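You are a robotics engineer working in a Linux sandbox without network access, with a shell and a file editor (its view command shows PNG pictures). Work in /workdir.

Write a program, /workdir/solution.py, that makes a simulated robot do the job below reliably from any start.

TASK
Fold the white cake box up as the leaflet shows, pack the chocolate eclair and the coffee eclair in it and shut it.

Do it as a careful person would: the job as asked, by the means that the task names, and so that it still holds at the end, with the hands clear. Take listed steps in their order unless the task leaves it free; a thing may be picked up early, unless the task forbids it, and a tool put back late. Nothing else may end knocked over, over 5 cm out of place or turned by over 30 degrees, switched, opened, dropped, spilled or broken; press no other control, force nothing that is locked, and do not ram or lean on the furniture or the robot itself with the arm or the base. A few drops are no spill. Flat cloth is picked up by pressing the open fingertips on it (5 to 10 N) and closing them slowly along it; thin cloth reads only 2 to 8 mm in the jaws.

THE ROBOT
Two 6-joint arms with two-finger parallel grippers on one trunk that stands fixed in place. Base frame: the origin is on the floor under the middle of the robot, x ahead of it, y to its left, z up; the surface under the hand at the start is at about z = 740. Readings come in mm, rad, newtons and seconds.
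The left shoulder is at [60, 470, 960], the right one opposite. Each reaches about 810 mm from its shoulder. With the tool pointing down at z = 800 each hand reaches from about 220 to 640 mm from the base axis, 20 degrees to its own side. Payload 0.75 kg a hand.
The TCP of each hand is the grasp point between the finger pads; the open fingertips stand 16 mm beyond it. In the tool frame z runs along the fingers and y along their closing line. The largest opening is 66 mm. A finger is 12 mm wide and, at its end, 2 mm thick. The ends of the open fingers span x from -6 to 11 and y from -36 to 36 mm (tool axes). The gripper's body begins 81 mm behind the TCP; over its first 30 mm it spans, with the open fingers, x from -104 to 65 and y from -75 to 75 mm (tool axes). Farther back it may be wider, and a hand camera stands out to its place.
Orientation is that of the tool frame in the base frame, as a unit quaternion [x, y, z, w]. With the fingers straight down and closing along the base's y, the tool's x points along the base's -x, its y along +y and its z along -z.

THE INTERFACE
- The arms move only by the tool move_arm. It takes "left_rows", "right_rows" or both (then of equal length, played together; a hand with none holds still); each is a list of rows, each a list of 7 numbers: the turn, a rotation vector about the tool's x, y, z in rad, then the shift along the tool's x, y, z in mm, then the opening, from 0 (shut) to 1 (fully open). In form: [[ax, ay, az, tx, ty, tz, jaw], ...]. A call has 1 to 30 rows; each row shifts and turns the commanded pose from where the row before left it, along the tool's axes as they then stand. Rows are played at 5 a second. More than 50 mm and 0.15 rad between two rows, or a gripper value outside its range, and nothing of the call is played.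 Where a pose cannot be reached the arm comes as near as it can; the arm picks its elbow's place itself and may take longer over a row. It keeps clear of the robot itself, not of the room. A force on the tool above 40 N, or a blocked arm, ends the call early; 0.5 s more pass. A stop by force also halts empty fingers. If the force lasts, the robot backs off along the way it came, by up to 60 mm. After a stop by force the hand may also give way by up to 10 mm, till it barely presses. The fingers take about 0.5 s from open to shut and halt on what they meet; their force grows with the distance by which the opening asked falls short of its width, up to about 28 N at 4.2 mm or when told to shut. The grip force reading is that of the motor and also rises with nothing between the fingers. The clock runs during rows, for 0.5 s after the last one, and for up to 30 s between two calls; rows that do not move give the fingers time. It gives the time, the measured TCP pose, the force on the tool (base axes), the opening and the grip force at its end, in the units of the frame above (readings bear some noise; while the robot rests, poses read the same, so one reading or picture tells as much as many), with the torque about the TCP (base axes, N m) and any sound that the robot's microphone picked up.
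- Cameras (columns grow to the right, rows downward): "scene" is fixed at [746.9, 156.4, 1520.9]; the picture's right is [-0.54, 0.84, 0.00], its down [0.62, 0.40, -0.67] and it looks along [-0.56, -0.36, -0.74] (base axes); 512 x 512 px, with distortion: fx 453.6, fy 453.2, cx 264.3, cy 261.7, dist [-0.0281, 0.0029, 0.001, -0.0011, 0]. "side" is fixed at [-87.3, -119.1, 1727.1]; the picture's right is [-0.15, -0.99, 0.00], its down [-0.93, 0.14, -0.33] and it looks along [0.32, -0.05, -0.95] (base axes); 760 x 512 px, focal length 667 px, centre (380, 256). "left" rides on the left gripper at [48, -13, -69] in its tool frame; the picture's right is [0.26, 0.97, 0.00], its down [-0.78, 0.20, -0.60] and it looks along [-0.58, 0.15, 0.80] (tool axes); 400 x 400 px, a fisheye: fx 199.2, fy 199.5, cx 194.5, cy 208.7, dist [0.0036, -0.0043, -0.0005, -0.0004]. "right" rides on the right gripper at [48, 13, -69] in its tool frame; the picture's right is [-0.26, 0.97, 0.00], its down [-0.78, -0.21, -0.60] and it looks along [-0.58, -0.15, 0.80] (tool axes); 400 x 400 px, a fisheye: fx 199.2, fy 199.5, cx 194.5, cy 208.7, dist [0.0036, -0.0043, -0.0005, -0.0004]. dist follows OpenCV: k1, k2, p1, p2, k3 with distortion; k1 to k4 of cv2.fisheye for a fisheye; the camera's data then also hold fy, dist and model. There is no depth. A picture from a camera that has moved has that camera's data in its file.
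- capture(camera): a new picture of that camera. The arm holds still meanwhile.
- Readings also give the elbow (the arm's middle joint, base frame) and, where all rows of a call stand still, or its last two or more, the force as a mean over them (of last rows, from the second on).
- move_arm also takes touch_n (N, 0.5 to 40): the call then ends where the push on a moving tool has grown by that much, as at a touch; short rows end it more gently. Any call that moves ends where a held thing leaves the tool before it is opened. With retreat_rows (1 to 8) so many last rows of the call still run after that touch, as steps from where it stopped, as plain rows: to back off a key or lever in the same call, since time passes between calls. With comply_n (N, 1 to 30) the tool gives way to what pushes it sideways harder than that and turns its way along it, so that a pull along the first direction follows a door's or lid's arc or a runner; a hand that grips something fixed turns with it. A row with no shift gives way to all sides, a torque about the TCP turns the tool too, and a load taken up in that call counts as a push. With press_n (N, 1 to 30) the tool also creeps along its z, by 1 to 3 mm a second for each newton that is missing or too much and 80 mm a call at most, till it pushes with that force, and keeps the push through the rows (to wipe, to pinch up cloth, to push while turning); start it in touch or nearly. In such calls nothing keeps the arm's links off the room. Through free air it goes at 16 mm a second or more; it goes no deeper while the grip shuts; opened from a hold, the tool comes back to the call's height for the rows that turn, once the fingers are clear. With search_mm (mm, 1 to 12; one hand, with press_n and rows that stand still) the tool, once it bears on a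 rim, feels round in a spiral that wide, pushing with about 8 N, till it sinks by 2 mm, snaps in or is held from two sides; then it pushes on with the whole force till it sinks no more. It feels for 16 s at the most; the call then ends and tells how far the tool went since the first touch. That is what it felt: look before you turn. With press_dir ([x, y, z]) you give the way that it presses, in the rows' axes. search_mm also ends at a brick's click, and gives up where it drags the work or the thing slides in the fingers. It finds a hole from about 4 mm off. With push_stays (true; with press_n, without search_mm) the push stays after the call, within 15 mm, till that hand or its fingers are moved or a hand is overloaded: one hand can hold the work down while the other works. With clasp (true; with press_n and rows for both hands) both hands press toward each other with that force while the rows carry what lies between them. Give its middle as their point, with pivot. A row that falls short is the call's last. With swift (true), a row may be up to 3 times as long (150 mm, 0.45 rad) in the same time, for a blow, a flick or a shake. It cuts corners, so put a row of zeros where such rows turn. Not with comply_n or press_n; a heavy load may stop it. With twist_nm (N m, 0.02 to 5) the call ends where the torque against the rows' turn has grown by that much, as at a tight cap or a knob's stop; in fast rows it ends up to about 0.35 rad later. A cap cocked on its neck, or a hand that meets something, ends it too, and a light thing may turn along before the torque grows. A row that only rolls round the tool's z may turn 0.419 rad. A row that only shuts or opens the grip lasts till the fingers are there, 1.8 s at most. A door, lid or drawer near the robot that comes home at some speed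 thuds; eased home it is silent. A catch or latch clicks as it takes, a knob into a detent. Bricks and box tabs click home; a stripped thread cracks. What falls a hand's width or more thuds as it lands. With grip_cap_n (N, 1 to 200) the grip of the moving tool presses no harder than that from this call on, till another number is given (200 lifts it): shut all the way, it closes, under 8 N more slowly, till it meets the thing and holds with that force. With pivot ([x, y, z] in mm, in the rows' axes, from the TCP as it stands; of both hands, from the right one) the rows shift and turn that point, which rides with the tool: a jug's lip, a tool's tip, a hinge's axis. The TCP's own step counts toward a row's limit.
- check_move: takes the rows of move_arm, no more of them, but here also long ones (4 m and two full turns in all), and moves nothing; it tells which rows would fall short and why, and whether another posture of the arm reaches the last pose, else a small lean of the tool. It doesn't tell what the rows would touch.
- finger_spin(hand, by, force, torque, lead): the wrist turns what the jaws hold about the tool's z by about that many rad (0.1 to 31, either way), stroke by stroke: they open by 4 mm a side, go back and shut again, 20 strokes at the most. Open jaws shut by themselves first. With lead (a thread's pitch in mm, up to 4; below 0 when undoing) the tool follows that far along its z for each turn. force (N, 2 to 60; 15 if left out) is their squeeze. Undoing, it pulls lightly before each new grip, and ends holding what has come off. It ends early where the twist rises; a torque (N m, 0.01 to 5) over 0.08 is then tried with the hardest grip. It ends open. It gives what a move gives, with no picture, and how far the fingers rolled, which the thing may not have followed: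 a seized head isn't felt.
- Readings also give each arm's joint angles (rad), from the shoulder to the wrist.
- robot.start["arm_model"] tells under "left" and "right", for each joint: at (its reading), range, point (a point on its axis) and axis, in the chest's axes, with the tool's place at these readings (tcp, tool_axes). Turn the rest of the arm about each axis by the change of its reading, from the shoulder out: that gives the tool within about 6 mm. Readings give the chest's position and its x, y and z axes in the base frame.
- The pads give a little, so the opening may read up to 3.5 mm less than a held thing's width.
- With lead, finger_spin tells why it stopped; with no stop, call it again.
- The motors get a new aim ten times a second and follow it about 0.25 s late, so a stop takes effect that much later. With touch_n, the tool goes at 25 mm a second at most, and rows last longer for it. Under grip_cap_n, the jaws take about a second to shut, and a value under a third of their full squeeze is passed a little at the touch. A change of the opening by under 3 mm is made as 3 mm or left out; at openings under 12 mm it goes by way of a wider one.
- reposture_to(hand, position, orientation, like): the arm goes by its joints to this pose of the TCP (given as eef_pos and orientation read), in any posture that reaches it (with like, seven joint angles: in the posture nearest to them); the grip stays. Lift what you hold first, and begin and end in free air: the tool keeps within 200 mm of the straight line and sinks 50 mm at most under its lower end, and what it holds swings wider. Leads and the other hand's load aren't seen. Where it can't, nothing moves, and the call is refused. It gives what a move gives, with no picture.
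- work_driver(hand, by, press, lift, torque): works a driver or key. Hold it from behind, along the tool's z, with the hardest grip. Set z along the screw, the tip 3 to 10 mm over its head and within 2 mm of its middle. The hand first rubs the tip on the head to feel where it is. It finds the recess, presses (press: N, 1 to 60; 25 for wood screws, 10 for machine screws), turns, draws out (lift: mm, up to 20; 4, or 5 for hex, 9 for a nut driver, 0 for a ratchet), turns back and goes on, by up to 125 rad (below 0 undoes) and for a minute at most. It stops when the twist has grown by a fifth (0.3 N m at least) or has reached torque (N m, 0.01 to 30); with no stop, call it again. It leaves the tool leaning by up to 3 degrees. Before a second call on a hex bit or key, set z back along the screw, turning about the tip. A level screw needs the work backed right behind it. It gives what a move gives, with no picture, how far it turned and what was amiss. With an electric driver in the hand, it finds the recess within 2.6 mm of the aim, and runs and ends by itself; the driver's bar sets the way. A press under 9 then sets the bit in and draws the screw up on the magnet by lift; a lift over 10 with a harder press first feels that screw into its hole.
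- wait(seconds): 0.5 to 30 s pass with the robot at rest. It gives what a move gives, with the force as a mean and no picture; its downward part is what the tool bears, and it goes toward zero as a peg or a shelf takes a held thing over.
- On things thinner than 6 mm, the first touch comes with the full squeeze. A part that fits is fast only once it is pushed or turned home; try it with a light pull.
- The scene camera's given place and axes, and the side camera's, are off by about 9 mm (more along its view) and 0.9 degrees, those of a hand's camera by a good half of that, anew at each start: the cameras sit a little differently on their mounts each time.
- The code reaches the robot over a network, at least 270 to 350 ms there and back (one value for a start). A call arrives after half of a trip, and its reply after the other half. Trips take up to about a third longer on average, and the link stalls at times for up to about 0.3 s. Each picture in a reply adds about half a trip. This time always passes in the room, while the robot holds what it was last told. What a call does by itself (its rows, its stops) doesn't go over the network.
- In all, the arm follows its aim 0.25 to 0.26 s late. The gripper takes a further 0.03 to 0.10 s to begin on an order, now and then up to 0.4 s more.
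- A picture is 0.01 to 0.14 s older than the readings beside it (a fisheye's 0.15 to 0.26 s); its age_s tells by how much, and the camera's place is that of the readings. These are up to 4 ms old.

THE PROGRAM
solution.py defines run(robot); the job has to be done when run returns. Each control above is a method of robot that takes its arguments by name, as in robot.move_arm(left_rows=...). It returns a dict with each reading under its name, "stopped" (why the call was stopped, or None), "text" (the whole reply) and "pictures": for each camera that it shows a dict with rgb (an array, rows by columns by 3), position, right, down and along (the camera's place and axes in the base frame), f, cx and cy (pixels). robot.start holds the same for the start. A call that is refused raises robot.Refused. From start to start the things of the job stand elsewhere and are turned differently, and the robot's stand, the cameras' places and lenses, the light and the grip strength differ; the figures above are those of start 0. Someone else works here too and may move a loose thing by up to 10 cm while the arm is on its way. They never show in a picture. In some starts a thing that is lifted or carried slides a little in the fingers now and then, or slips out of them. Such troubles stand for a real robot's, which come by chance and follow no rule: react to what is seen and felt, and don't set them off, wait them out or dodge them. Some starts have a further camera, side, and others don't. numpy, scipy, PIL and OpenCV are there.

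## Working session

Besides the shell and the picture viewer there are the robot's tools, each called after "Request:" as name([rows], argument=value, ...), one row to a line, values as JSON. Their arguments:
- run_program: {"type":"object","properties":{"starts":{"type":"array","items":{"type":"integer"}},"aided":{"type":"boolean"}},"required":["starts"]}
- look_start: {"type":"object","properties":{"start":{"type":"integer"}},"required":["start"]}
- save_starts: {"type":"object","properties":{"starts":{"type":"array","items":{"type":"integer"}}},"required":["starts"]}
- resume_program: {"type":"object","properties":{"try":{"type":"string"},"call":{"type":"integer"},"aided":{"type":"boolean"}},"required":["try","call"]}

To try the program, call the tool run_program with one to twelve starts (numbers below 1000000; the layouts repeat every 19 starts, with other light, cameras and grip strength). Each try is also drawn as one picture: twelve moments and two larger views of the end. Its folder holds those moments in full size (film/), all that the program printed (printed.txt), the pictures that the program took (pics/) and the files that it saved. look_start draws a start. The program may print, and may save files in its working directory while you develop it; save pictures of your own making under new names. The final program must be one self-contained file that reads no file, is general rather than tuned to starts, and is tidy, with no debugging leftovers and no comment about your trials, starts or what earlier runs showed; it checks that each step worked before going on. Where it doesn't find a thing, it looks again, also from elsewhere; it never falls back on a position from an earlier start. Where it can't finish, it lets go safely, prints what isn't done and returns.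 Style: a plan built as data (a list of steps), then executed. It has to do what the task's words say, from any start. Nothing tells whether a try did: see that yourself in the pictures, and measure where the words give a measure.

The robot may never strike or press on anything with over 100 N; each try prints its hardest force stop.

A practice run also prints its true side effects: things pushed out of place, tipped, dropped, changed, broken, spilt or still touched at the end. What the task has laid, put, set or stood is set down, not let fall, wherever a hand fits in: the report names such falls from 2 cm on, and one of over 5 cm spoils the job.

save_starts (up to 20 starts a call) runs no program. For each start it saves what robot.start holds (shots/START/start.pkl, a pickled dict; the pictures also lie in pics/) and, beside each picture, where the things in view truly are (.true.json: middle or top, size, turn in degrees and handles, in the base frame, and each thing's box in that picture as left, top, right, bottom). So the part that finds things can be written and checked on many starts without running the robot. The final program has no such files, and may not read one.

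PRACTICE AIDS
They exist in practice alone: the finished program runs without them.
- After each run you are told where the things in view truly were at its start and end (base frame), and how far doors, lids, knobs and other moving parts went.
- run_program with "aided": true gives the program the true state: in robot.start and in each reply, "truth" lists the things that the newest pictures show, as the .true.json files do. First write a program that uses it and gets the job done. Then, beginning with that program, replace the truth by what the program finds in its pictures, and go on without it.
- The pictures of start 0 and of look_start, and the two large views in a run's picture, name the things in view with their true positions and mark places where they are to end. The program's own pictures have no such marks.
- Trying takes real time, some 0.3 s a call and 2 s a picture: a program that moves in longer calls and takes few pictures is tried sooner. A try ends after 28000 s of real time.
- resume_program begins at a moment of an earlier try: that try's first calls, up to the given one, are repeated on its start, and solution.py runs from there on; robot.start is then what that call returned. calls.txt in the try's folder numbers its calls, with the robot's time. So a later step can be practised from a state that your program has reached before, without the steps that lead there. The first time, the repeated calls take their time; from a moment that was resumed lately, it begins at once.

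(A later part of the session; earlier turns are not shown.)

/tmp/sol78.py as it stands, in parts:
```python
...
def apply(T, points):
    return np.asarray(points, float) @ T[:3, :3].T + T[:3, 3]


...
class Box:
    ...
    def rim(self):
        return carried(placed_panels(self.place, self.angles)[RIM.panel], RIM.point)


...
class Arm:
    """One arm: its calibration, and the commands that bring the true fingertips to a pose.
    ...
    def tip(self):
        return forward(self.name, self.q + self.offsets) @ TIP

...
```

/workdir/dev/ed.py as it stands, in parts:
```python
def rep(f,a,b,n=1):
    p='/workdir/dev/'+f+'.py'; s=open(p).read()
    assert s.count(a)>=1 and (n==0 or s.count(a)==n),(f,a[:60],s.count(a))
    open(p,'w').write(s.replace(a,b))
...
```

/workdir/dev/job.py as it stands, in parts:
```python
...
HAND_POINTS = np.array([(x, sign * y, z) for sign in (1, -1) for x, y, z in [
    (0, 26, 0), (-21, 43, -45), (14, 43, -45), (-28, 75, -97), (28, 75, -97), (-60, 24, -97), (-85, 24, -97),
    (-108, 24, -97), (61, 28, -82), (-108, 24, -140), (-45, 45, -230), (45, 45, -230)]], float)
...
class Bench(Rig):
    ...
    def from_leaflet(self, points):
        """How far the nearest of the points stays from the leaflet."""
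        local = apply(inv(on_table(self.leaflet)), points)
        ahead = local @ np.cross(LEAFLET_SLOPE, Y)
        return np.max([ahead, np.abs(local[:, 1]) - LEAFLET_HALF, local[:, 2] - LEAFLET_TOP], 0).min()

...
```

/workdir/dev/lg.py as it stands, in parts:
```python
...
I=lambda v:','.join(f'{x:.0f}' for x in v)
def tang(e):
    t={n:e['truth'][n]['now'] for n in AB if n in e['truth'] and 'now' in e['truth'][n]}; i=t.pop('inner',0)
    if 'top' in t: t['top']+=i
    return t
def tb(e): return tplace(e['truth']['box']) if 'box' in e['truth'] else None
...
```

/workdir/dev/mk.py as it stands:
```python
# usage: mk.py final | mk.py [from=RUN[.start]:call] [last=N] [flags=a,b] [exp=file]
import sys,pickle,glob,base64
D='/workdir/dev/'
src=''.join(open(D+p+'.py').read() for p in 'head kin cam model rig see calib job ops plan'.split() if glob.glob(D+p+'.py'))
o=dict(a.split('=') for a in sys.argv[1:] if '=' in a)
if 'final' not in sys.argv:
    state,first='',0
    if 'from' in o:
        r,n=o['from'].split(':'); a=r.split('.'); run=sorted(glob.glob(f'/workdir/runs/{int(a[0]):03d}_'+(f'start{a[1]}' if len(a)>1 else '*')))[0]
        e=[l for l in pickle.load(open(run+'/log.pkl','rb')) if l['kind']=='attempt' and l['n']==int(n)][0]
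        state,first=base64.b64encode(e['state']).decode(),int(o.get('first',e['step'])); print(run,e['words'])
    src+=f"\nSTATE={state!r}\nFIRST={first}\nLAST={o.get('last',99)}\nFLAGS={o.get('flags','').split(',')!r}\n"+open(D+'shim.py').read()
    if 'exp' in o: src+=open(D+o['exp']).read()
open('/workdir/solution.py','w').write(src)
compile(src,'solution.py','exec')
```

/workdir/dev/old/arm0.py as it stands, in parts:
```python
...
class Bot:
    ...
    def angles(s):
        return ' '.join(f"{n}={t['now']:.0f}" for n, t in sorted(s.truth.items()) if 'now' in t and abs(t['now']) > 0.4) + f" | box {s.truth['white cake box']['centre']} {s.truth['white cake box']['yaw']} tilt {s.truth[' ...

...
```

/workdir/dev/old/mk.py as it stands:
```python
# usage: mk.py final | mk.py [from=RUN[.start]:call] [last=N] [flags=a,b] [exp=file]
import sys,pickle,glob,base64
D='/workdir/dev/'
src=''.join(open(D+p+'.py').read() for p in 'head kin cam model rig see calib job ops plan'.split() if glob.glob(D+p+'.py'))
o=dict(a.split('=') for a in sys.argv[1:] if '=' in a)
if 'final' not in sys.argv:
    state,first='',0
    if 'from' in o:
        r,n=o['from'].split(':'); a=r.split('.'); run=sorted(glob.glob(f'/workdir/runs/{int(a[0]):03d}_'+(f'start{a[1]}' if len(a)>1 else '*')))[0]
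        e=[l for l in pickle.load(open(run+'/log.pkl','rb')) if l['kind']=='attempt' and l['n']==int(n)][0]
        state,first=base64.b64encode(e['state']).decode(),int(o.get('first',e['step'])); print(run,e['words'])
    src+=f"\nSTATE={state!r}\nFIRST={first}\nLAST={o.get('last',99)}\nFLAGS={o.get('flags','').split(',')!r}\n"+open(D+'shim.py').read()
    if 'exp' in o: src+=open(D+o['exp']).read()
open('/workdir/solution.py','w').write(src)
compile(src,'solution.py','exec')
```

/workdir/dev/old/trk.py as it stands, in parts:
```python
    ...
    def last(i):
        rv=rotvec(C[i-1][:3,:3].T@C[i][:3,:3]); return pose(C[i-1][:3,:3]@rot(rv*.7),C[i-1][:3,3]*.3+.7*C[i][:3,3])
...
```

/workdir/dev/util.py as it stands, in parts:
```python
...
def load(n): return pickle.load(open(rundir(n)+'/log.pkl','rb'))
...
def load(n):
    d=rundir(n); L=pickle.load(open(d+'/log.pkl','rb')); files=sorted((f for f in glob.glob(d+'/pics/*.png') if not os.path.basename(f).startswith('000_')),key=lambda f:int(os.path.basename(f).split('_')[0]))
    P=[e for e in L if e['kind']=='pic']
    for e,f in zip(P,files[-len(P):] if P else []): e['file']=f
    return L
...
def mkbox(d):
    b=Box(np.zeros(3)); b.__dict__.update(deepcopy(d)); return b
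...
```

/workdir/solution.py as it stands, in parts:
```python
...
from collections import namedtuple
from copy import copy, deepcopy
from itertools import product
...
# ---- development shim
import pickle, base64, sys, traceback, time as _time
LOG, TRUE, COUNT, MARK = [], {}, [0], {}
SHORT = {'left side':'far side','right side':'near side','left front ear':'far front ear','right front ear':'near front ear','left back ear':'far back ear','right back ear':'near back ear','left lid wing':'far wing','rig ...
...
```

```bash
cd /workdir/dev && cat le.py util.py | head -100; cat lg.py | head -60
```

```text
# le.py RUN: every first-stage lift: attempt number, angle before > after
exec(open('/workdir/dev/lg.py').read().split("if __name__")[0])
W={1:'far side',2:'near side',7:'top',10:'far wing',11:'near wing',12:'flap'}
for s,w in W.items():
    out=[]
    for d in sorted(glob.glob(f'/workdir/runs/{int(sys.argv[1]):03d}_*')):
        L=pickle.load(open(d+'/log.pkl','rb')); o='';step=-1
        for e in L:
            if e['kind']=='attempt': step=e['step']; a0=tang(e).get(w,0); att=e['attempt']; pk=0; used=False; ws=[]
            if step==s and e['kind']=='move' and any(x.startswith('lift_edge') for x in e['stack']):
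                used=True; pk=max(pk,tang(e).get(w,0))
                if e['arms']['right']['gap']<60 and e['arms']['right']['push'].any(): ws.append(e['arms']['right']['width'])
            if step==s and e['kind']=='acted' and used: o+=f" {a0:.0f}>{pk:.0f}(w{ws[0]:.0f},{ws[-1]:.0f})"
        out.append(d[-3:]+o)
    print(w,'|'.join(out))
import pickle,glob,json,sys,time,os
from scipy.spatial import cKDTree
for _f in 'kin cam model rig see calib job ops plan'.split(): exec(open(f'/workdir/dev/{_f}.py').read())
np.set_printoptions(suppress=True,linewidth=200,precision=1)
def rundir(n):
    a=str(n).split('.'); return sorted(glob.glob(f'/workdir/runs/{int(a[0]):03d}_'+(f'start{a[1]}' if len(a)>1 else '*')))[0]
def load(n): return pickle.load(open(rundir(n)+'/log.pkl','rb'))
def pics(n): return [l for l in load(n) if l['kind']=='pic']
def truth(s):
    things={}
    for f in glob.glob(f'/workdir/shots/{s}/pics/*.true.json'):
        for t in json.load(open(f))['things']: things[t['name'].replace('white cake box ','')]=t
    return things
def start(s): return pickle.load(open(f'/workdir/shots/{s}/start.pkl','rb'))
def tplace(b,add=180): return np.array([b['centre'][0],b['centre'][1],(b['yaw']+add+180)%360-180])
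def rectify(p,T,u0,u1,v0,v1,s=2,z=3):
    U,V=np.meshgrid(np.arange(u1,u0,-1/s),np.arange(v1,v0,-1/s),indexing='ij')
    px=project(p,apply(T,np.stack([U,V,U*0+z],-1))).astype('f4')
    return cv2.remap(p['rgb'][:,:,::-1].copy(),px[...,0],px[...,1],cv2.INTER_CUBIC)
def overlay(v,box,S=1.0,white=False):
    im=v.picture['rgb'][:,:,::-1].copy() if not white else cv2.cvtColor((127+127*v.white).astype('u1'),cv2.COLOR_GRAY2BGR)
    im=cv2.resize(im,None,fx=S,fy=S,interpolation=cv2.INTER_CUBIC)
    i,_,px,n=silhouette(v,box)
    if len(px):
        o,f=find_edges(v,px,n,2)
        for q,ok in zip(px,f): cv2.circle(im,tuple(((q+.5)*S-.5).round().astype(int)),1,(0,200,0) if ok else (0,0,255),-1)
    return im
def sheet(ims,cols,size=None):
    size=size or ims[0].shape[0]
    def sq(a):
        m=(a.shape[1]-a.shape[0])//2; a=a[:,m:m+a.shape[0]]; return cv2.resize(a,(size,size),interpolation=cv2.INTER_AREA)
    ims=[sq(a) for a in ims]
    while len(ims)%cols: ims.append(ims[0]*0)
    cv2.imwrite('/workdir/v/m.png',np.vstack([np.hstack(ims[i:i+cols]) for i in range(0,len(ims),cols)]))
_D={}
def load(n):
    d=rundir(n); L=pickle.load(open(d+'/log.pkl','rb')); files=sorted((f for f in glob.glob(d+'/pics/*.png') if not os.path.basename(f).startswith('000_')),key=lambda f:int(os.path.basename(f).split('_')[0]))
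    P=[e for e in L if e['kind']=='pic']
    for e,f in zip(P,files[-len(P):] if P else []): e['file']=f
    return L
def picture(e):
    p=dict(e['pic'])
    if 'rgb' not in p: p['rgb']=cv2.imread(e['file'])[:,:,::-1].copy()
    return p
def mkview(e,doubt=None):
    class B(Bench):
        def __init__(s): pass
        def call(s,c,camera): return {'pictures':{camera:picture(e)}}
    b=B(); b.arms={h:Arm(h) for h in HANDS}
    for h in HANDS: b.arms[h].__dict__.update(e['arms'][h])
    b.fixed,b.leaflet,b.tray=e['fixed'],e['leaflet'],e['tray']
    return b.view(e['cam'],bool(doubt))
def mkbox(d):
    b=Box(np.zeros(3)); b.__dict__.update(deepcopy(d)); return b
def observes(L):
    """(entry, picture entries, true box) for each observe"""
    out=[];dB=None
    for i,e in enumerate(L):
        if e['kind']=='observe':
            k=len(e['hands'])+len(L[i-1].get('fixed',{})); ps=L[i-k:i]; t=None
            if 'box' in e['truth']:
                P=on_table(tplace(e['truth']['box']))
                if dB is None: dB=on_table(e['box']['place'])@inv(P)
                t=Box(place_of(dB@P))
                for n in t.angles: t.angles[n]=float(e['truth'].get(n,{}).get('now',e['box']['angles'][n]))
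            out.append((e,ps,t))
    return out
def wire(v,box,im,S,col):
    for p in box.polygons(PANELS)[1::2]:
        cv2.polylines(im,[(((v.pixels(p)+.5)*S-.5)*8).round().astype('i4')],True,col,1,cv2.LINE_AA,3)
def crop(v,box,im,S,size):
    px=v.pixels(box.rim()); px=px[v.shows(px)]; c=(px.min(0)+px.max(0))/2; h=max(px.max(0)-px.min(0))/2+15
    M=np.array([[1,0,-(c[0]-h)*S],[0,1,-(c[1]-h)*S]])*size/(2*h*S); return cv2.warpAffine(im,M,(size,size),flags=cv2.INTER_AREA)
def show(v,box,size=400,white=False,mode='o'):
    S=2; im=overlay(v,box,S,white) if mode=='o' else cv2.resize(v.picture['rgb'][:,:,::-1].copy(),None,fx=S,fy=S,interpolation=cv2.INTER_CUBIC)
    if mode=='w': wire(v,box,im,S,(255,0,0))
    return crop(v,box,im,S,size)
# lg.py RUN[.start] [a b]  : attempts, or all calls from a to b ;  lg.py RUN all -> one line per start
exec(open('/workdir/dev/util.py').read())
AB={'far side':'fs','near side':'ns','far front ear':'ffe','near front ear':'nfe','far back ear':'fbe','near back ear':'nbe','far wing':'fw','near wing':'nw','front':'fr','top':'top','inner':'in','back':'bk','lid':'lid','flap':'fl'}
I=lambda v:','.join(f'{x:.0f}' for x in v)
def tang(e):
    t={n:e['truth'][n]['now'] for n in AB if n in e['truth'] and 'now' in e['truth'][n]}; i=t.pop('inner',0)
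    if 'top' in t: t['top']+=i
    return t
def tb(e): return tplace(e['truth']['box']) if 'box' in e['truth'] else None
def diffs(e,lim=4):
    t=tang(e); return ' '.join(f"{AB[n]}:{e['box']['angles'][n]:.0f}/{t[n]:.0f}" for n in t if abs(e['box']['angles'][n]-t[n])>lim)
def attempts(L,lo=0,hi=99):
    said={};dB=None;line='';worst=0;step=0
    for e in L:
        if e['kind']=='attempt':
            step=e['step'];line=f"[{e['n']}] {e['t']:.0f}s {e['step']}.{e['attempt']} {e['words'][:26]}";worst=0;stops=0
        if e['kind']=='move' and e['r'].get('stopped') and line: stops+=1
        if e['kind']=='observe' and e['ok'] and tb(e) is not None:
            if dB is None: dB=on_table(e['box']['place'])@inv(on_table(tb(e)))
            d=e['box']['place']-place_of(dB@on_table(tb(e))); worst=max(worst,np.hypot(d[0],d[1])+abs(d[2])*1.5)
        if e['kind'] in('blocked','acted'):
            t=tang(e) or (e['box']['angles'] if e['box'] else {}); ch=' '.join(f'{AB[n]}={v:.0f}' for n,v in t.items() if abs(v-said.get(n,0))>=2); said.update({n:v for n,v in t.items() if abs(v-said.get(n,0))>=2})
            if lo<=step<=hi: print(line,'|',ch,'|',I(e['box']['place']) if e['box'] else '',f'e{worst:.0f}' if worst>3 else '',f's{stops}' if stops else '',diffs(e) if e['box'] else '', e.get('why','')[:70] or ('OK' if e['done'] else ''))
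        if e['kind']=='refused' and lo<=step<=hi: print('   refused',e['n'],e['why'][:150])
def calls(L,a,b):
    said={};dB=np.eye(4);first=True;last=None
    st=[e for e in L if e['kind']=='attempt']
    if st and 'dB' in pickle.loads(st[-1]['state'])['mark']: dB=pickle.loads(st[-1]['state'])['mark']['dB']; first=False
    for e in L:
        if e['kind']=='observe' and e['ok'] and first and tb(e) is not None: dB=on_table(e['box']['place'])@inv(on_table(tb(e))); first=False
        t=tang(e); ch=' '.join(f'{AB[n]}={v:.0f}' for n,v in t.items() if abs(v-said.get(n,0))>=1.5); said.update({n:v for n,v in t.items() if abs(v-said.get(n,0))>=1.5})
        if not a<=e['n']<=b: last=e if e['kind']=='move' else last; continue
        if e['kind']=='move':
            B=dB@on_table(tb(e)) if tb(e) is not None else on_table(e['box']['place']); out=''
            for h in HANDS:
                A=Arm(h);A.__dict__.update(e['arms'][h])
                if A.aim[2,3]<TABLE+200 and (last is None or np.abs(last['arms'][h]['q']-A.q).max()>0.003 or abs(last['arms'][h]['width']-A.width)>.5):
                    out+=f" {h[0]} {I((inv(B)@A.tip())[:3,3])} e{I(B[:3,:3].T@(A.tip()-A.aim)[:3,3])} w{A.width:.0f} F{I(B[:3,:3].T@e['r'][h+'_wrist_force'])}"
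            fn=[s for s in e['stack'] if s.split(':')[0] not in('call','play','go','move','trace','bear','wait','travel','rise','follow','<listcomp>')][0]
            P=place_of(B); mv=I(P) if last is None or tb(e) is None or np.abs(tb(e)-tb(last)).max()>=1 else ''
            tl=e['truth'].get('box',{}).get('tilt')
            print(f"{e['n']} {fn}{out} {ch} {mv}",f't{tl}' if tl else '',('STOP '+e['r']['stopped'][10:60]) if e['r'].get('stopped') else '',*re.findall('heard:.*|out of reach',e['r'].get('text','')))
            last=e
        elif e['kind']=='observe': print(f"{e['n']} OBS",e['hands'],e.get('agree'),'' if e['ok'] else 'FAILED',I(e['box']['place']-place_of(dB@on_table(tb(e)))) if tb(e) is not None else I(e['box']['place']),diffs(e,3))
        elif e['kind']!='pic': print(e['n'],e['kind'],e.get('words',''),e.get('why',''))
if __name__=='__main__':
    a=sys.argv
    if len(a)>2 and a[2]=='all':
        for d in sorted(glob.glob(f'/workdir/runs/{int(a[1]):03d}_*')):
            print('==',d[-12:]); attempts(pickle.load(open(d+'/log.pkl','rb')),*map(int,a[3:]))
    elif len(a)>2 and a[2]=='s': attempts(load(a[1]),*map(int,a[3:]))
    elif len(a)>2: calls(load(a[1]),int(a[2]),int(a[3]))
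    else: attempts(load(a[1]))
```

```bash
cd /workdir; ls runs | tail -15; df -h /workdir | tail -1
```

```text
078_start141
078_start142
078_start143
079_start144
079_start145
079_start146
079_start147
079_start148
079_start149
079_start150
079_start151
079_start152
079_start153
079_start154
079_start155
/dev/vda        252G  8.9G   73G  11% /
```

```bash
cd /workdir/dev && cat > lf.py <<'E'
# lf.py RUN...: when the leaflet or the tray moved, and all force stops by function
exec(open('/workdir/dev/lg.py').read().split("if __name__")[0])
for r in sys.argv[1:]:
  for d in sorted(glob.glob(f'/workdir/runs/{int(r):03d}_*')):
    L=pickle.load(open(d+'/log.pkl','rb')); last={}; out=[]; step=-1; lastfn=''
    for e in L:
        if e['kind']=='attempt': step=e['step']
        if e['kind']=='move':
            lastfn=[s for s in e['stack'] if s.split(':')[0] not in('call','play','go','move','trace','bear','wait','travel','rise','follow','<listcomp>')][0]
        for n,t in e['truth'].items():
            if 'leaflet' in n or 'tray' in n:
                c=np.array(t['centre'][:2])
                if n in last and np.linalg.norm(c-last[n])>2: out.append(f"{n[-7:]}@{e['n']} s{step} {lastfn} {np.linalg.norm(c-last[n]):.0f}"); last[n]=c
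                last.setdefault(n,c)
    print(d[-12:],' | '.join(out))
E
python lf.py 77 78 79
```

```text
077_start120 
077_start121 leaflet@723 s11 inspect:1087 5
077_start122 leaflet@612 s11 bend_flat:1450 2 | leaflet@672 s12 settle:557 3
077_start123 leaflet@733 s12 inspect:1087 3 | ng tray@931 s17 take_eclair:1821 5 | ng tray@960 s17 take_eclair:1821 6
077_start124 
077_start125 
077_start126 leaflet@951 s12 carry:1225 2
077_start127 
077_start128 
077_start129 
077_start130 
077_start131 leaflet@737 s11 bend_flat:1450 6
078_start132 leaflet@789 s12 let_wall_go:1400 2
078_start133 leaflet@272 s2 bend_flat:1461 3 | leaflet@275 s2 bend_flat:1466 5 | leaflet@287 s2 settle:561 3
078_start134 leaflet@937 s12 inspect:1100 7
078_start135 ng tray@1019 s16 take_eclair:1864 3
078_start136 
078_start137 
078_start138 ng tray@377 s6 fold_ear:1525 19
078_start139 
078_start140 leaflet@926 s11 bend_flat:1466 5
078_start141 leaflet@269 s2 settle:561 3 | leaflet@810 s11 bend_flat:1466 5
078_start142 leaflet@1001 s11 bend_flat:1461 2 | leaflet@1005 s11 inspect:1100 3 | ng tray@1241 s17 take_eclair:1864 4
078_start143 
079_start144 
079_start145 leaflet@231 s2 inspect:1122 6 | leaflet@239 s2 carry:1260 2 | leaflet@806 s12 inspect:1122 2
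079_start146 leaflet@824 s12 let_wall_go:1422 3 | leaflet@840 s12 let_wall_go:1422 2 | ng tray@972 s17 take_eclair:1899 3
079_start147 leaflet@766 s12 let_wall_go:1422 2
079_start148 
079_start149 ng tray@948 s17 take_eclair:1899 5
079_start150 
079_start151 leaflet@290 s2 carry:1262 3
079_start152 leaflet@267 s2 inspect:1122 8 | leaflet@284 s2 bend_flat:1490 4 | leaflet@298 s2 carry:1260 6
079_start153 leaflet@271 s2 inspect:1122 3 | leaflet@768 s12 let_wall_go:1422 3
079_start154 
079_start155 
```

```bash
cd /workdir/dev && cat > lf2.py <<'E'
exec(open('/workdir/dev/lg.py').read().split("if __name__")[0])
L=load(sys.argv[1]); a,b=map(int,sys.argv[2:4]); leaf=None
for e in L:
    if e['kind']=='pic': leaf=e['leaflet']; tray=e['tray']
    if e['kind']=='move' and a<=e['n']<=b:
        class B(Bench):
            def __init__(s): pass
        s=B(); s.leaflet=leaf; s.tray=tray
        A=Arm('right');A.__dict__.update(e['arms']['right'])
        hp=apply(A.tip(),HAND_POINTS); d=[s.from_leaflet(p[None]) for p in hp]
        bx=mkbox(e['box']); bx.place=tb(e); bx.angles.update(tang(e))
        t=[t for n,t in e['truth'].items() if 'leaflet' in n][0]
        fn=[s for s in e['stack'] if s.split(':')[0] not in('call','play','go','move','trace','bear','wait','travel','rise','follow','<listcomp>')][0]
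        print(e['n'],fn,'box',I(tb(e)),'leaf',I(t['centre']),round(t['yaw'],1),f'hand {min(d):.0f} pt{np.argmin(d)} rim {s.from_leaflet(bx.rim()):.0f}')
print(leaf)
E
python lf2.py 79.152 250 300; python lf2.py 79.145 215 240
```

```text
250 lift_further:1448 box 407,-320,-2 leaf 586,-262,873 -87.0 hand 134 pt12 rim -8
251 lift_further:1450 box 406,-320,-1 leaf 586,-262,873 -87.0 hand 62 pt15 rim -6
252 lift_further:1450 box 406,-320,-1 leaf 586,-262,873 -87.0 hand 61 pt15 rim -6
253 let_wall_go:1422 box 409,-320,-1 leaf 586,-262,873 -87.0 hand 150 pt12 rim -8
254 inspect:1122 box 409,-320,-1 leaf 586,-262,873 -87.0 hand 196 pt12 rim -8
255 inspect:1122 box 409,-320,-1 leaf 586,-262,873 -87.0 hand 184 pt12 rim -8
259 act:2133 box 409,-320,-1 leaf 586,-262,873 -87.0 hand 184 pt12 rim -8
260 bend_in_jaws:1459 box 409,-320,-1 leaf 586,-262,873 -87.0 hand 165 pt12 rim -8
261 bend_in_jaws:1460 box 409,-320,-1 leaf 586,-262,873 -87.0 hand 138 pt12 rim -8
262 bend_in_jaws:1461 box 410,-320,-1 leaf 586,-262,873 -87.0 hand 122 pt12 rim -9
263 bend_in_jaws:1464 box 412,-321,-1 leaf 586,-262,873 -87.0 hand 75 pt15 rim -11
264 bend_in_jaws:1465 box 412,-320,-1 leaf 586,-262,873 -87.0 hand 74 pt15 rim -11
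265 bend_in_jaws:1467 box 410,-322,-1 leaf 586,-262,873 -87.0 hand 125 pt12 rim -9
266 bend_in_jaws:1468 box 413,-323,-1 leaf 586,-262,873 -87.0 hand 152 pt12 rim -12
267 inspect:1122 box 413,-323,-1 leaf 594,-261,873 -89.0 hand 175 pt12 rim -12
268 inspect:1122 box 413,-323,-1 leaf 594,-261,873 -89.0 hand 183 pt12 rim -12
272 act:2133 box 413,-323,-1 leaf 594,-261,873 -89.0 hand 183 pt12 rim -12
273 bend_flat:1479 box 413,-323,-1 leaf 594,-261,873 -89.0 hand 124 pt15 rim -12
274 bend_flat:1480 box 413,-323,-1 leaf 594,-261,873 -89.0 hand 97 pt15 rim -12
275 settle:561 box 413,-323,-1 leaf 594,-261,873 -89.0 hand 99 pt15 rim -12
276 settle:561 box 413,-323,-1 leaf 594,-261,873 -89.0 hand 99 pt15 rim -12
277 bend_flat:1482 box 414,-323,0 leaf 594,-261,873 -89.0 hand 83 pt15 rim -11
278 bend_flat:1483 box 414,-323,0 leaf 594,-261,873 -89.0 hand 82 pt15 rim -11
279 bend_flat:1484 box 413,-323,0 leaf 594,-261,873 -89.0 hand 71 pt15 rim -10
280 bend_flat:1485 box 413,-323,0 leaf 595,-261,873 -89.0 hand 39 pt15 rim -10
281 bend_flat:1485 box 413,-323,0 leaf 595,-261,873 -89.0 hand 27 pt15 rim -10
282 bend_flat:1486 box 413,-323,0 leaf 595,-261,873 -89.0 hand 28 pt15 rim -10
283 bend_flat:1487 box 413,-323,0 leaf 595,-261,873 -89.0 hand 38 pt15 rim -10
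284 bend_flat:1490 box 417,-323,0 leaf 598,-261,873 -89.0 hand 115 pt15 rim -13
285 inspect:1122 box 417,-323,0 leaf 598,-261,873 -89.0 hand 135 pt15 rim -13
286 anchor:492 box 417,-323,0 leaf 598,-261,873 -89.0 hand 135 pt15 rim -13
287 inspect:1122 box 417,-323,0 leaf 598,-261,873 -89.0 hand 179 pt12 rim -13
291 anchor:492 box 417,-323,0 leaf 598,-261,873 -89.0 hand 180 pt12 rim -13
292 park:1160 box 417,-323,0 leaf 598,-261,873 -89.0 hand 180 pt12 rim -13
293 inspect:1122 box 417,-323,0 leaf 598,-261,873 -89.0 hand 26 pt12 rim -13
297 carry:1259 box 417,-323,0 leaf 598,-261,873 -89.0 hand -2 pt12 rim -13
298 carry:1260 box 417,-323,0 leaf 604,-260,873 -88.0 hand -18 pt12 rim -13
299 settle:561 box 417,-323,0 leaf 604,-260,873 -88.0 hand -18 pt12 rim -13
300 carry:1262 box 417,-324,0 leaf 605,-260,873 -88.0 hand -18 pt12 rim -13
[ 484.9 -265.3    1.3]
215 bend_in_jaws:1468 box 406,-199,2 leaf 578,-92,873 -85.0 hand 152 pt12 rim -8
216 inspect:1122 box 406,-199,2 leaf 578,-92,873 -85.0 hand 175 pt12 rim -8
217 inspect:1122 box 406,-199,2 leaf 578,-92,873 -85.0 hand 183 pt12 rim -8
220 act:2133 box 406,-199,2 leaf 578,-92,873 -85.0 hand 183 pt12 rim -8
221 bend_flat:1479 box 406,-199,2 leaf 578,-92,873 -85.0 hand 122 pt15 rim -8
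222 bend_flat:1480 box 406,-199,2 leaf 578,-92,873 -85.0 hand 99 pt15 rim -8
223 settle:561 box 406,-199,2 leaf 578,-92,873 -85.0 hand 98 pt15 rim -8
224 bend_flat:1482 box 408,-199,3 leaf 578,-92,873 -85.0 hand 83 pt15 rim -7
225 bend_flat:1483 box 408,-199,3 leaf 578,-92,873 -85.0 hand 82 pt15 rim -7
226 bend_flat:1484 box 408,-199,3 leaf 578,-92,873 -85.0 hand 72 pt15 rim -7
227 bend_flat:1485 box 407,-199,3 leaf 578,-92,873 -85.0 hand 27 pt15 rim -7
228 bend_flat:1486 box 407,-199,3 leaf 578,-92,873 -85.0 hand 27 pt15 rim -7
229 bend_flat:1487 box 408,-199,3 leaf 578,-92,873 -85.0 hand 37 pt15 rim -7
230 bend_flat:1490 box 410,-198,3 leaf 578,-92,873 -85.0 hand 113 pt15 rim -9
231 inspect:1122 box 410,-198,3 leaf 584,-91,873 -85.0 hand 133 pt15 rim -9
232 inspect:1122 box 410,-198,3 leaf 584,-91,873 -85.0 hand 179 pt12 rim -9
235 inspect:1122 box 410,-198,3 leaf 584,-91,873 -85.0 hand 26 pt12 rim -9
238 carry:1259 box 410,-198,3 leaf 584,-91,873 -85.0 hand 2 pt12 rim -9
239 carry:1260 box 410,-198,3 leaf 586,-90,873 -85.0 hand -14 pt12 rim -9
240 settle:561 box 410,-198,3 leaf 588,-90,873 -85.0 hand -16 pt12 rim -9
[476.7 -96.5   4.7]
```

```bash
cd /workdir/dev && cp -r . ../dev_run079 2>/dev/null; cat ed.py; cat > head.py <<'E'
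"""Folds the cake box as its leaflet shows, packs the two eclairs in it and shuts it.

The arms and cameras are first calibrated on the flat blank. From then on a model of the box, with an angle for each
crease, is fitted to the pictures before and after every attempt at a step, and a step is repeated till it is seen to
be done. The plan, a list of steps, is at the end of the file. Lengths are in millimetres and forces in newtons.
"""
E
python - <<'E'
exec(open('/workdir/dev/ed.py').read())
rep('kin','from copy import copy, deepcopy','from copy import copy')
rep('shim','import pickle, base64, sys, traceback, time as _time','import pickle, base64, sys, traceback, time as _time\nfrom copy import deepcopy')
rep('util','import pickle,glob,json,sys,time,os','import pickle,glob,json,sys,time,os\nfrom copy import deepcopy')
E
python mk.py final; cd /workdir; wc solution.py; awk 'length>120{print FILENAME":"FNR": "length}' dev/{kin,cam,model,rig,see,calib,job,ops,plan}.py; python -m pyflakes solution.py 2>&1 | head; python - <<'E'
import ast,re,collections
s=open('/workdir/solution.py').read(); t=ast.parse(s)
words=collections.Counter(re.findall(r'[A-Za-z_]\w*',s))
names=[n.name for n in ast.walk(t) if isinstance(n,(ast.FunctionDef,ast.ClassDef))]+[x.id for n in t.body if isinstance(n,ast.Assign) for tg in n.targets for x in ast.walk(tg) if isinstance(x,ast.Name)]
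print('once:',[n for n in names if words[n]<2])
for f in ast.walk(t):
    if isinstance(f,ast.FunctionDef):
        used={x.id for x in ast.walk(f) if isinstance(x,ast.Name) and isinstance(x.ctx,ast.Load)}
        st={x.id for x in ast.walk(f) if isinstance(x,ast.Name) and isinstance(x.ctx,ast.Store)}|{a.arg for a in f.args.args}
        u=st-used-{'_','self'}
        if u: print(f.name,u)
E
```

```text
def rep(f,a,b,n=1):
    p='/workdir/dev/'+f+'.py'; s=open(p).read()
    assert s.count(a)>=1 and (n==0 or s.count(a)==n),(f,a[:60],s.count(a))
    open(p,'w').write(s.replace(a,b))
def func(f,name,new):
    """replace a top-level def/class (or a method, name with leading spaces)"""
    import re
    p='/workdir/dev/'+f+'.py'; L=open(p).read().split('\n'); ind=len(name)-len(name.lstrip())
    i=[k for k,l in enumerate(L) if re.match(' '*ind+r'(def|class) '+name.strip()+r'\b',l)]; assert len(i)==1,(name,i); i=i[0]
    j=i+1
    while j<len(L) and (not L[j].strip() or len(L[j])-len(L[j].lstrip())>ind): j+=1
    while not L[j-1].strip(): j-=1
    open(p,'w').write('\n'.join(L[:i]+(new.strip('\n').split('\n') if new else [])+L[j+(0 if new else 2-(ind>0)):]))
 2064 12442 97281 solution.py
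dev/model.py:108: 121
dev/model.py:140: 132
dev/rig.py:11: 126
dev/rig.py:12: 121
dev/see.py:82: 128
dev/see.py:157: 123
dev/see.py:342: 122
dev/see.py:367: 122
dev/see.py:397: 123
dev/job.py:45: 130
dev/job.py:130: 129
dev/job.py:145: 124
dev/job.py:264: 122
dev/ops.py:36: 124
dev/ops.py:240: 124
dev/ops.py:241: 133
dev/ops.py:487: 123
dev/plan.py:49: 125
python3.13: No module named pyflakes
once: []
survey {'attempt'}
fold_ear {'attempt'}
overfold_ears {'attempt'}
lift_front {'attempt'}
roll_front {'attempt'}
lift_lid {'attempt'}
raise_back {'attempt'}
swing_lid {'flap'}
shut_lid {'attempt'}
```

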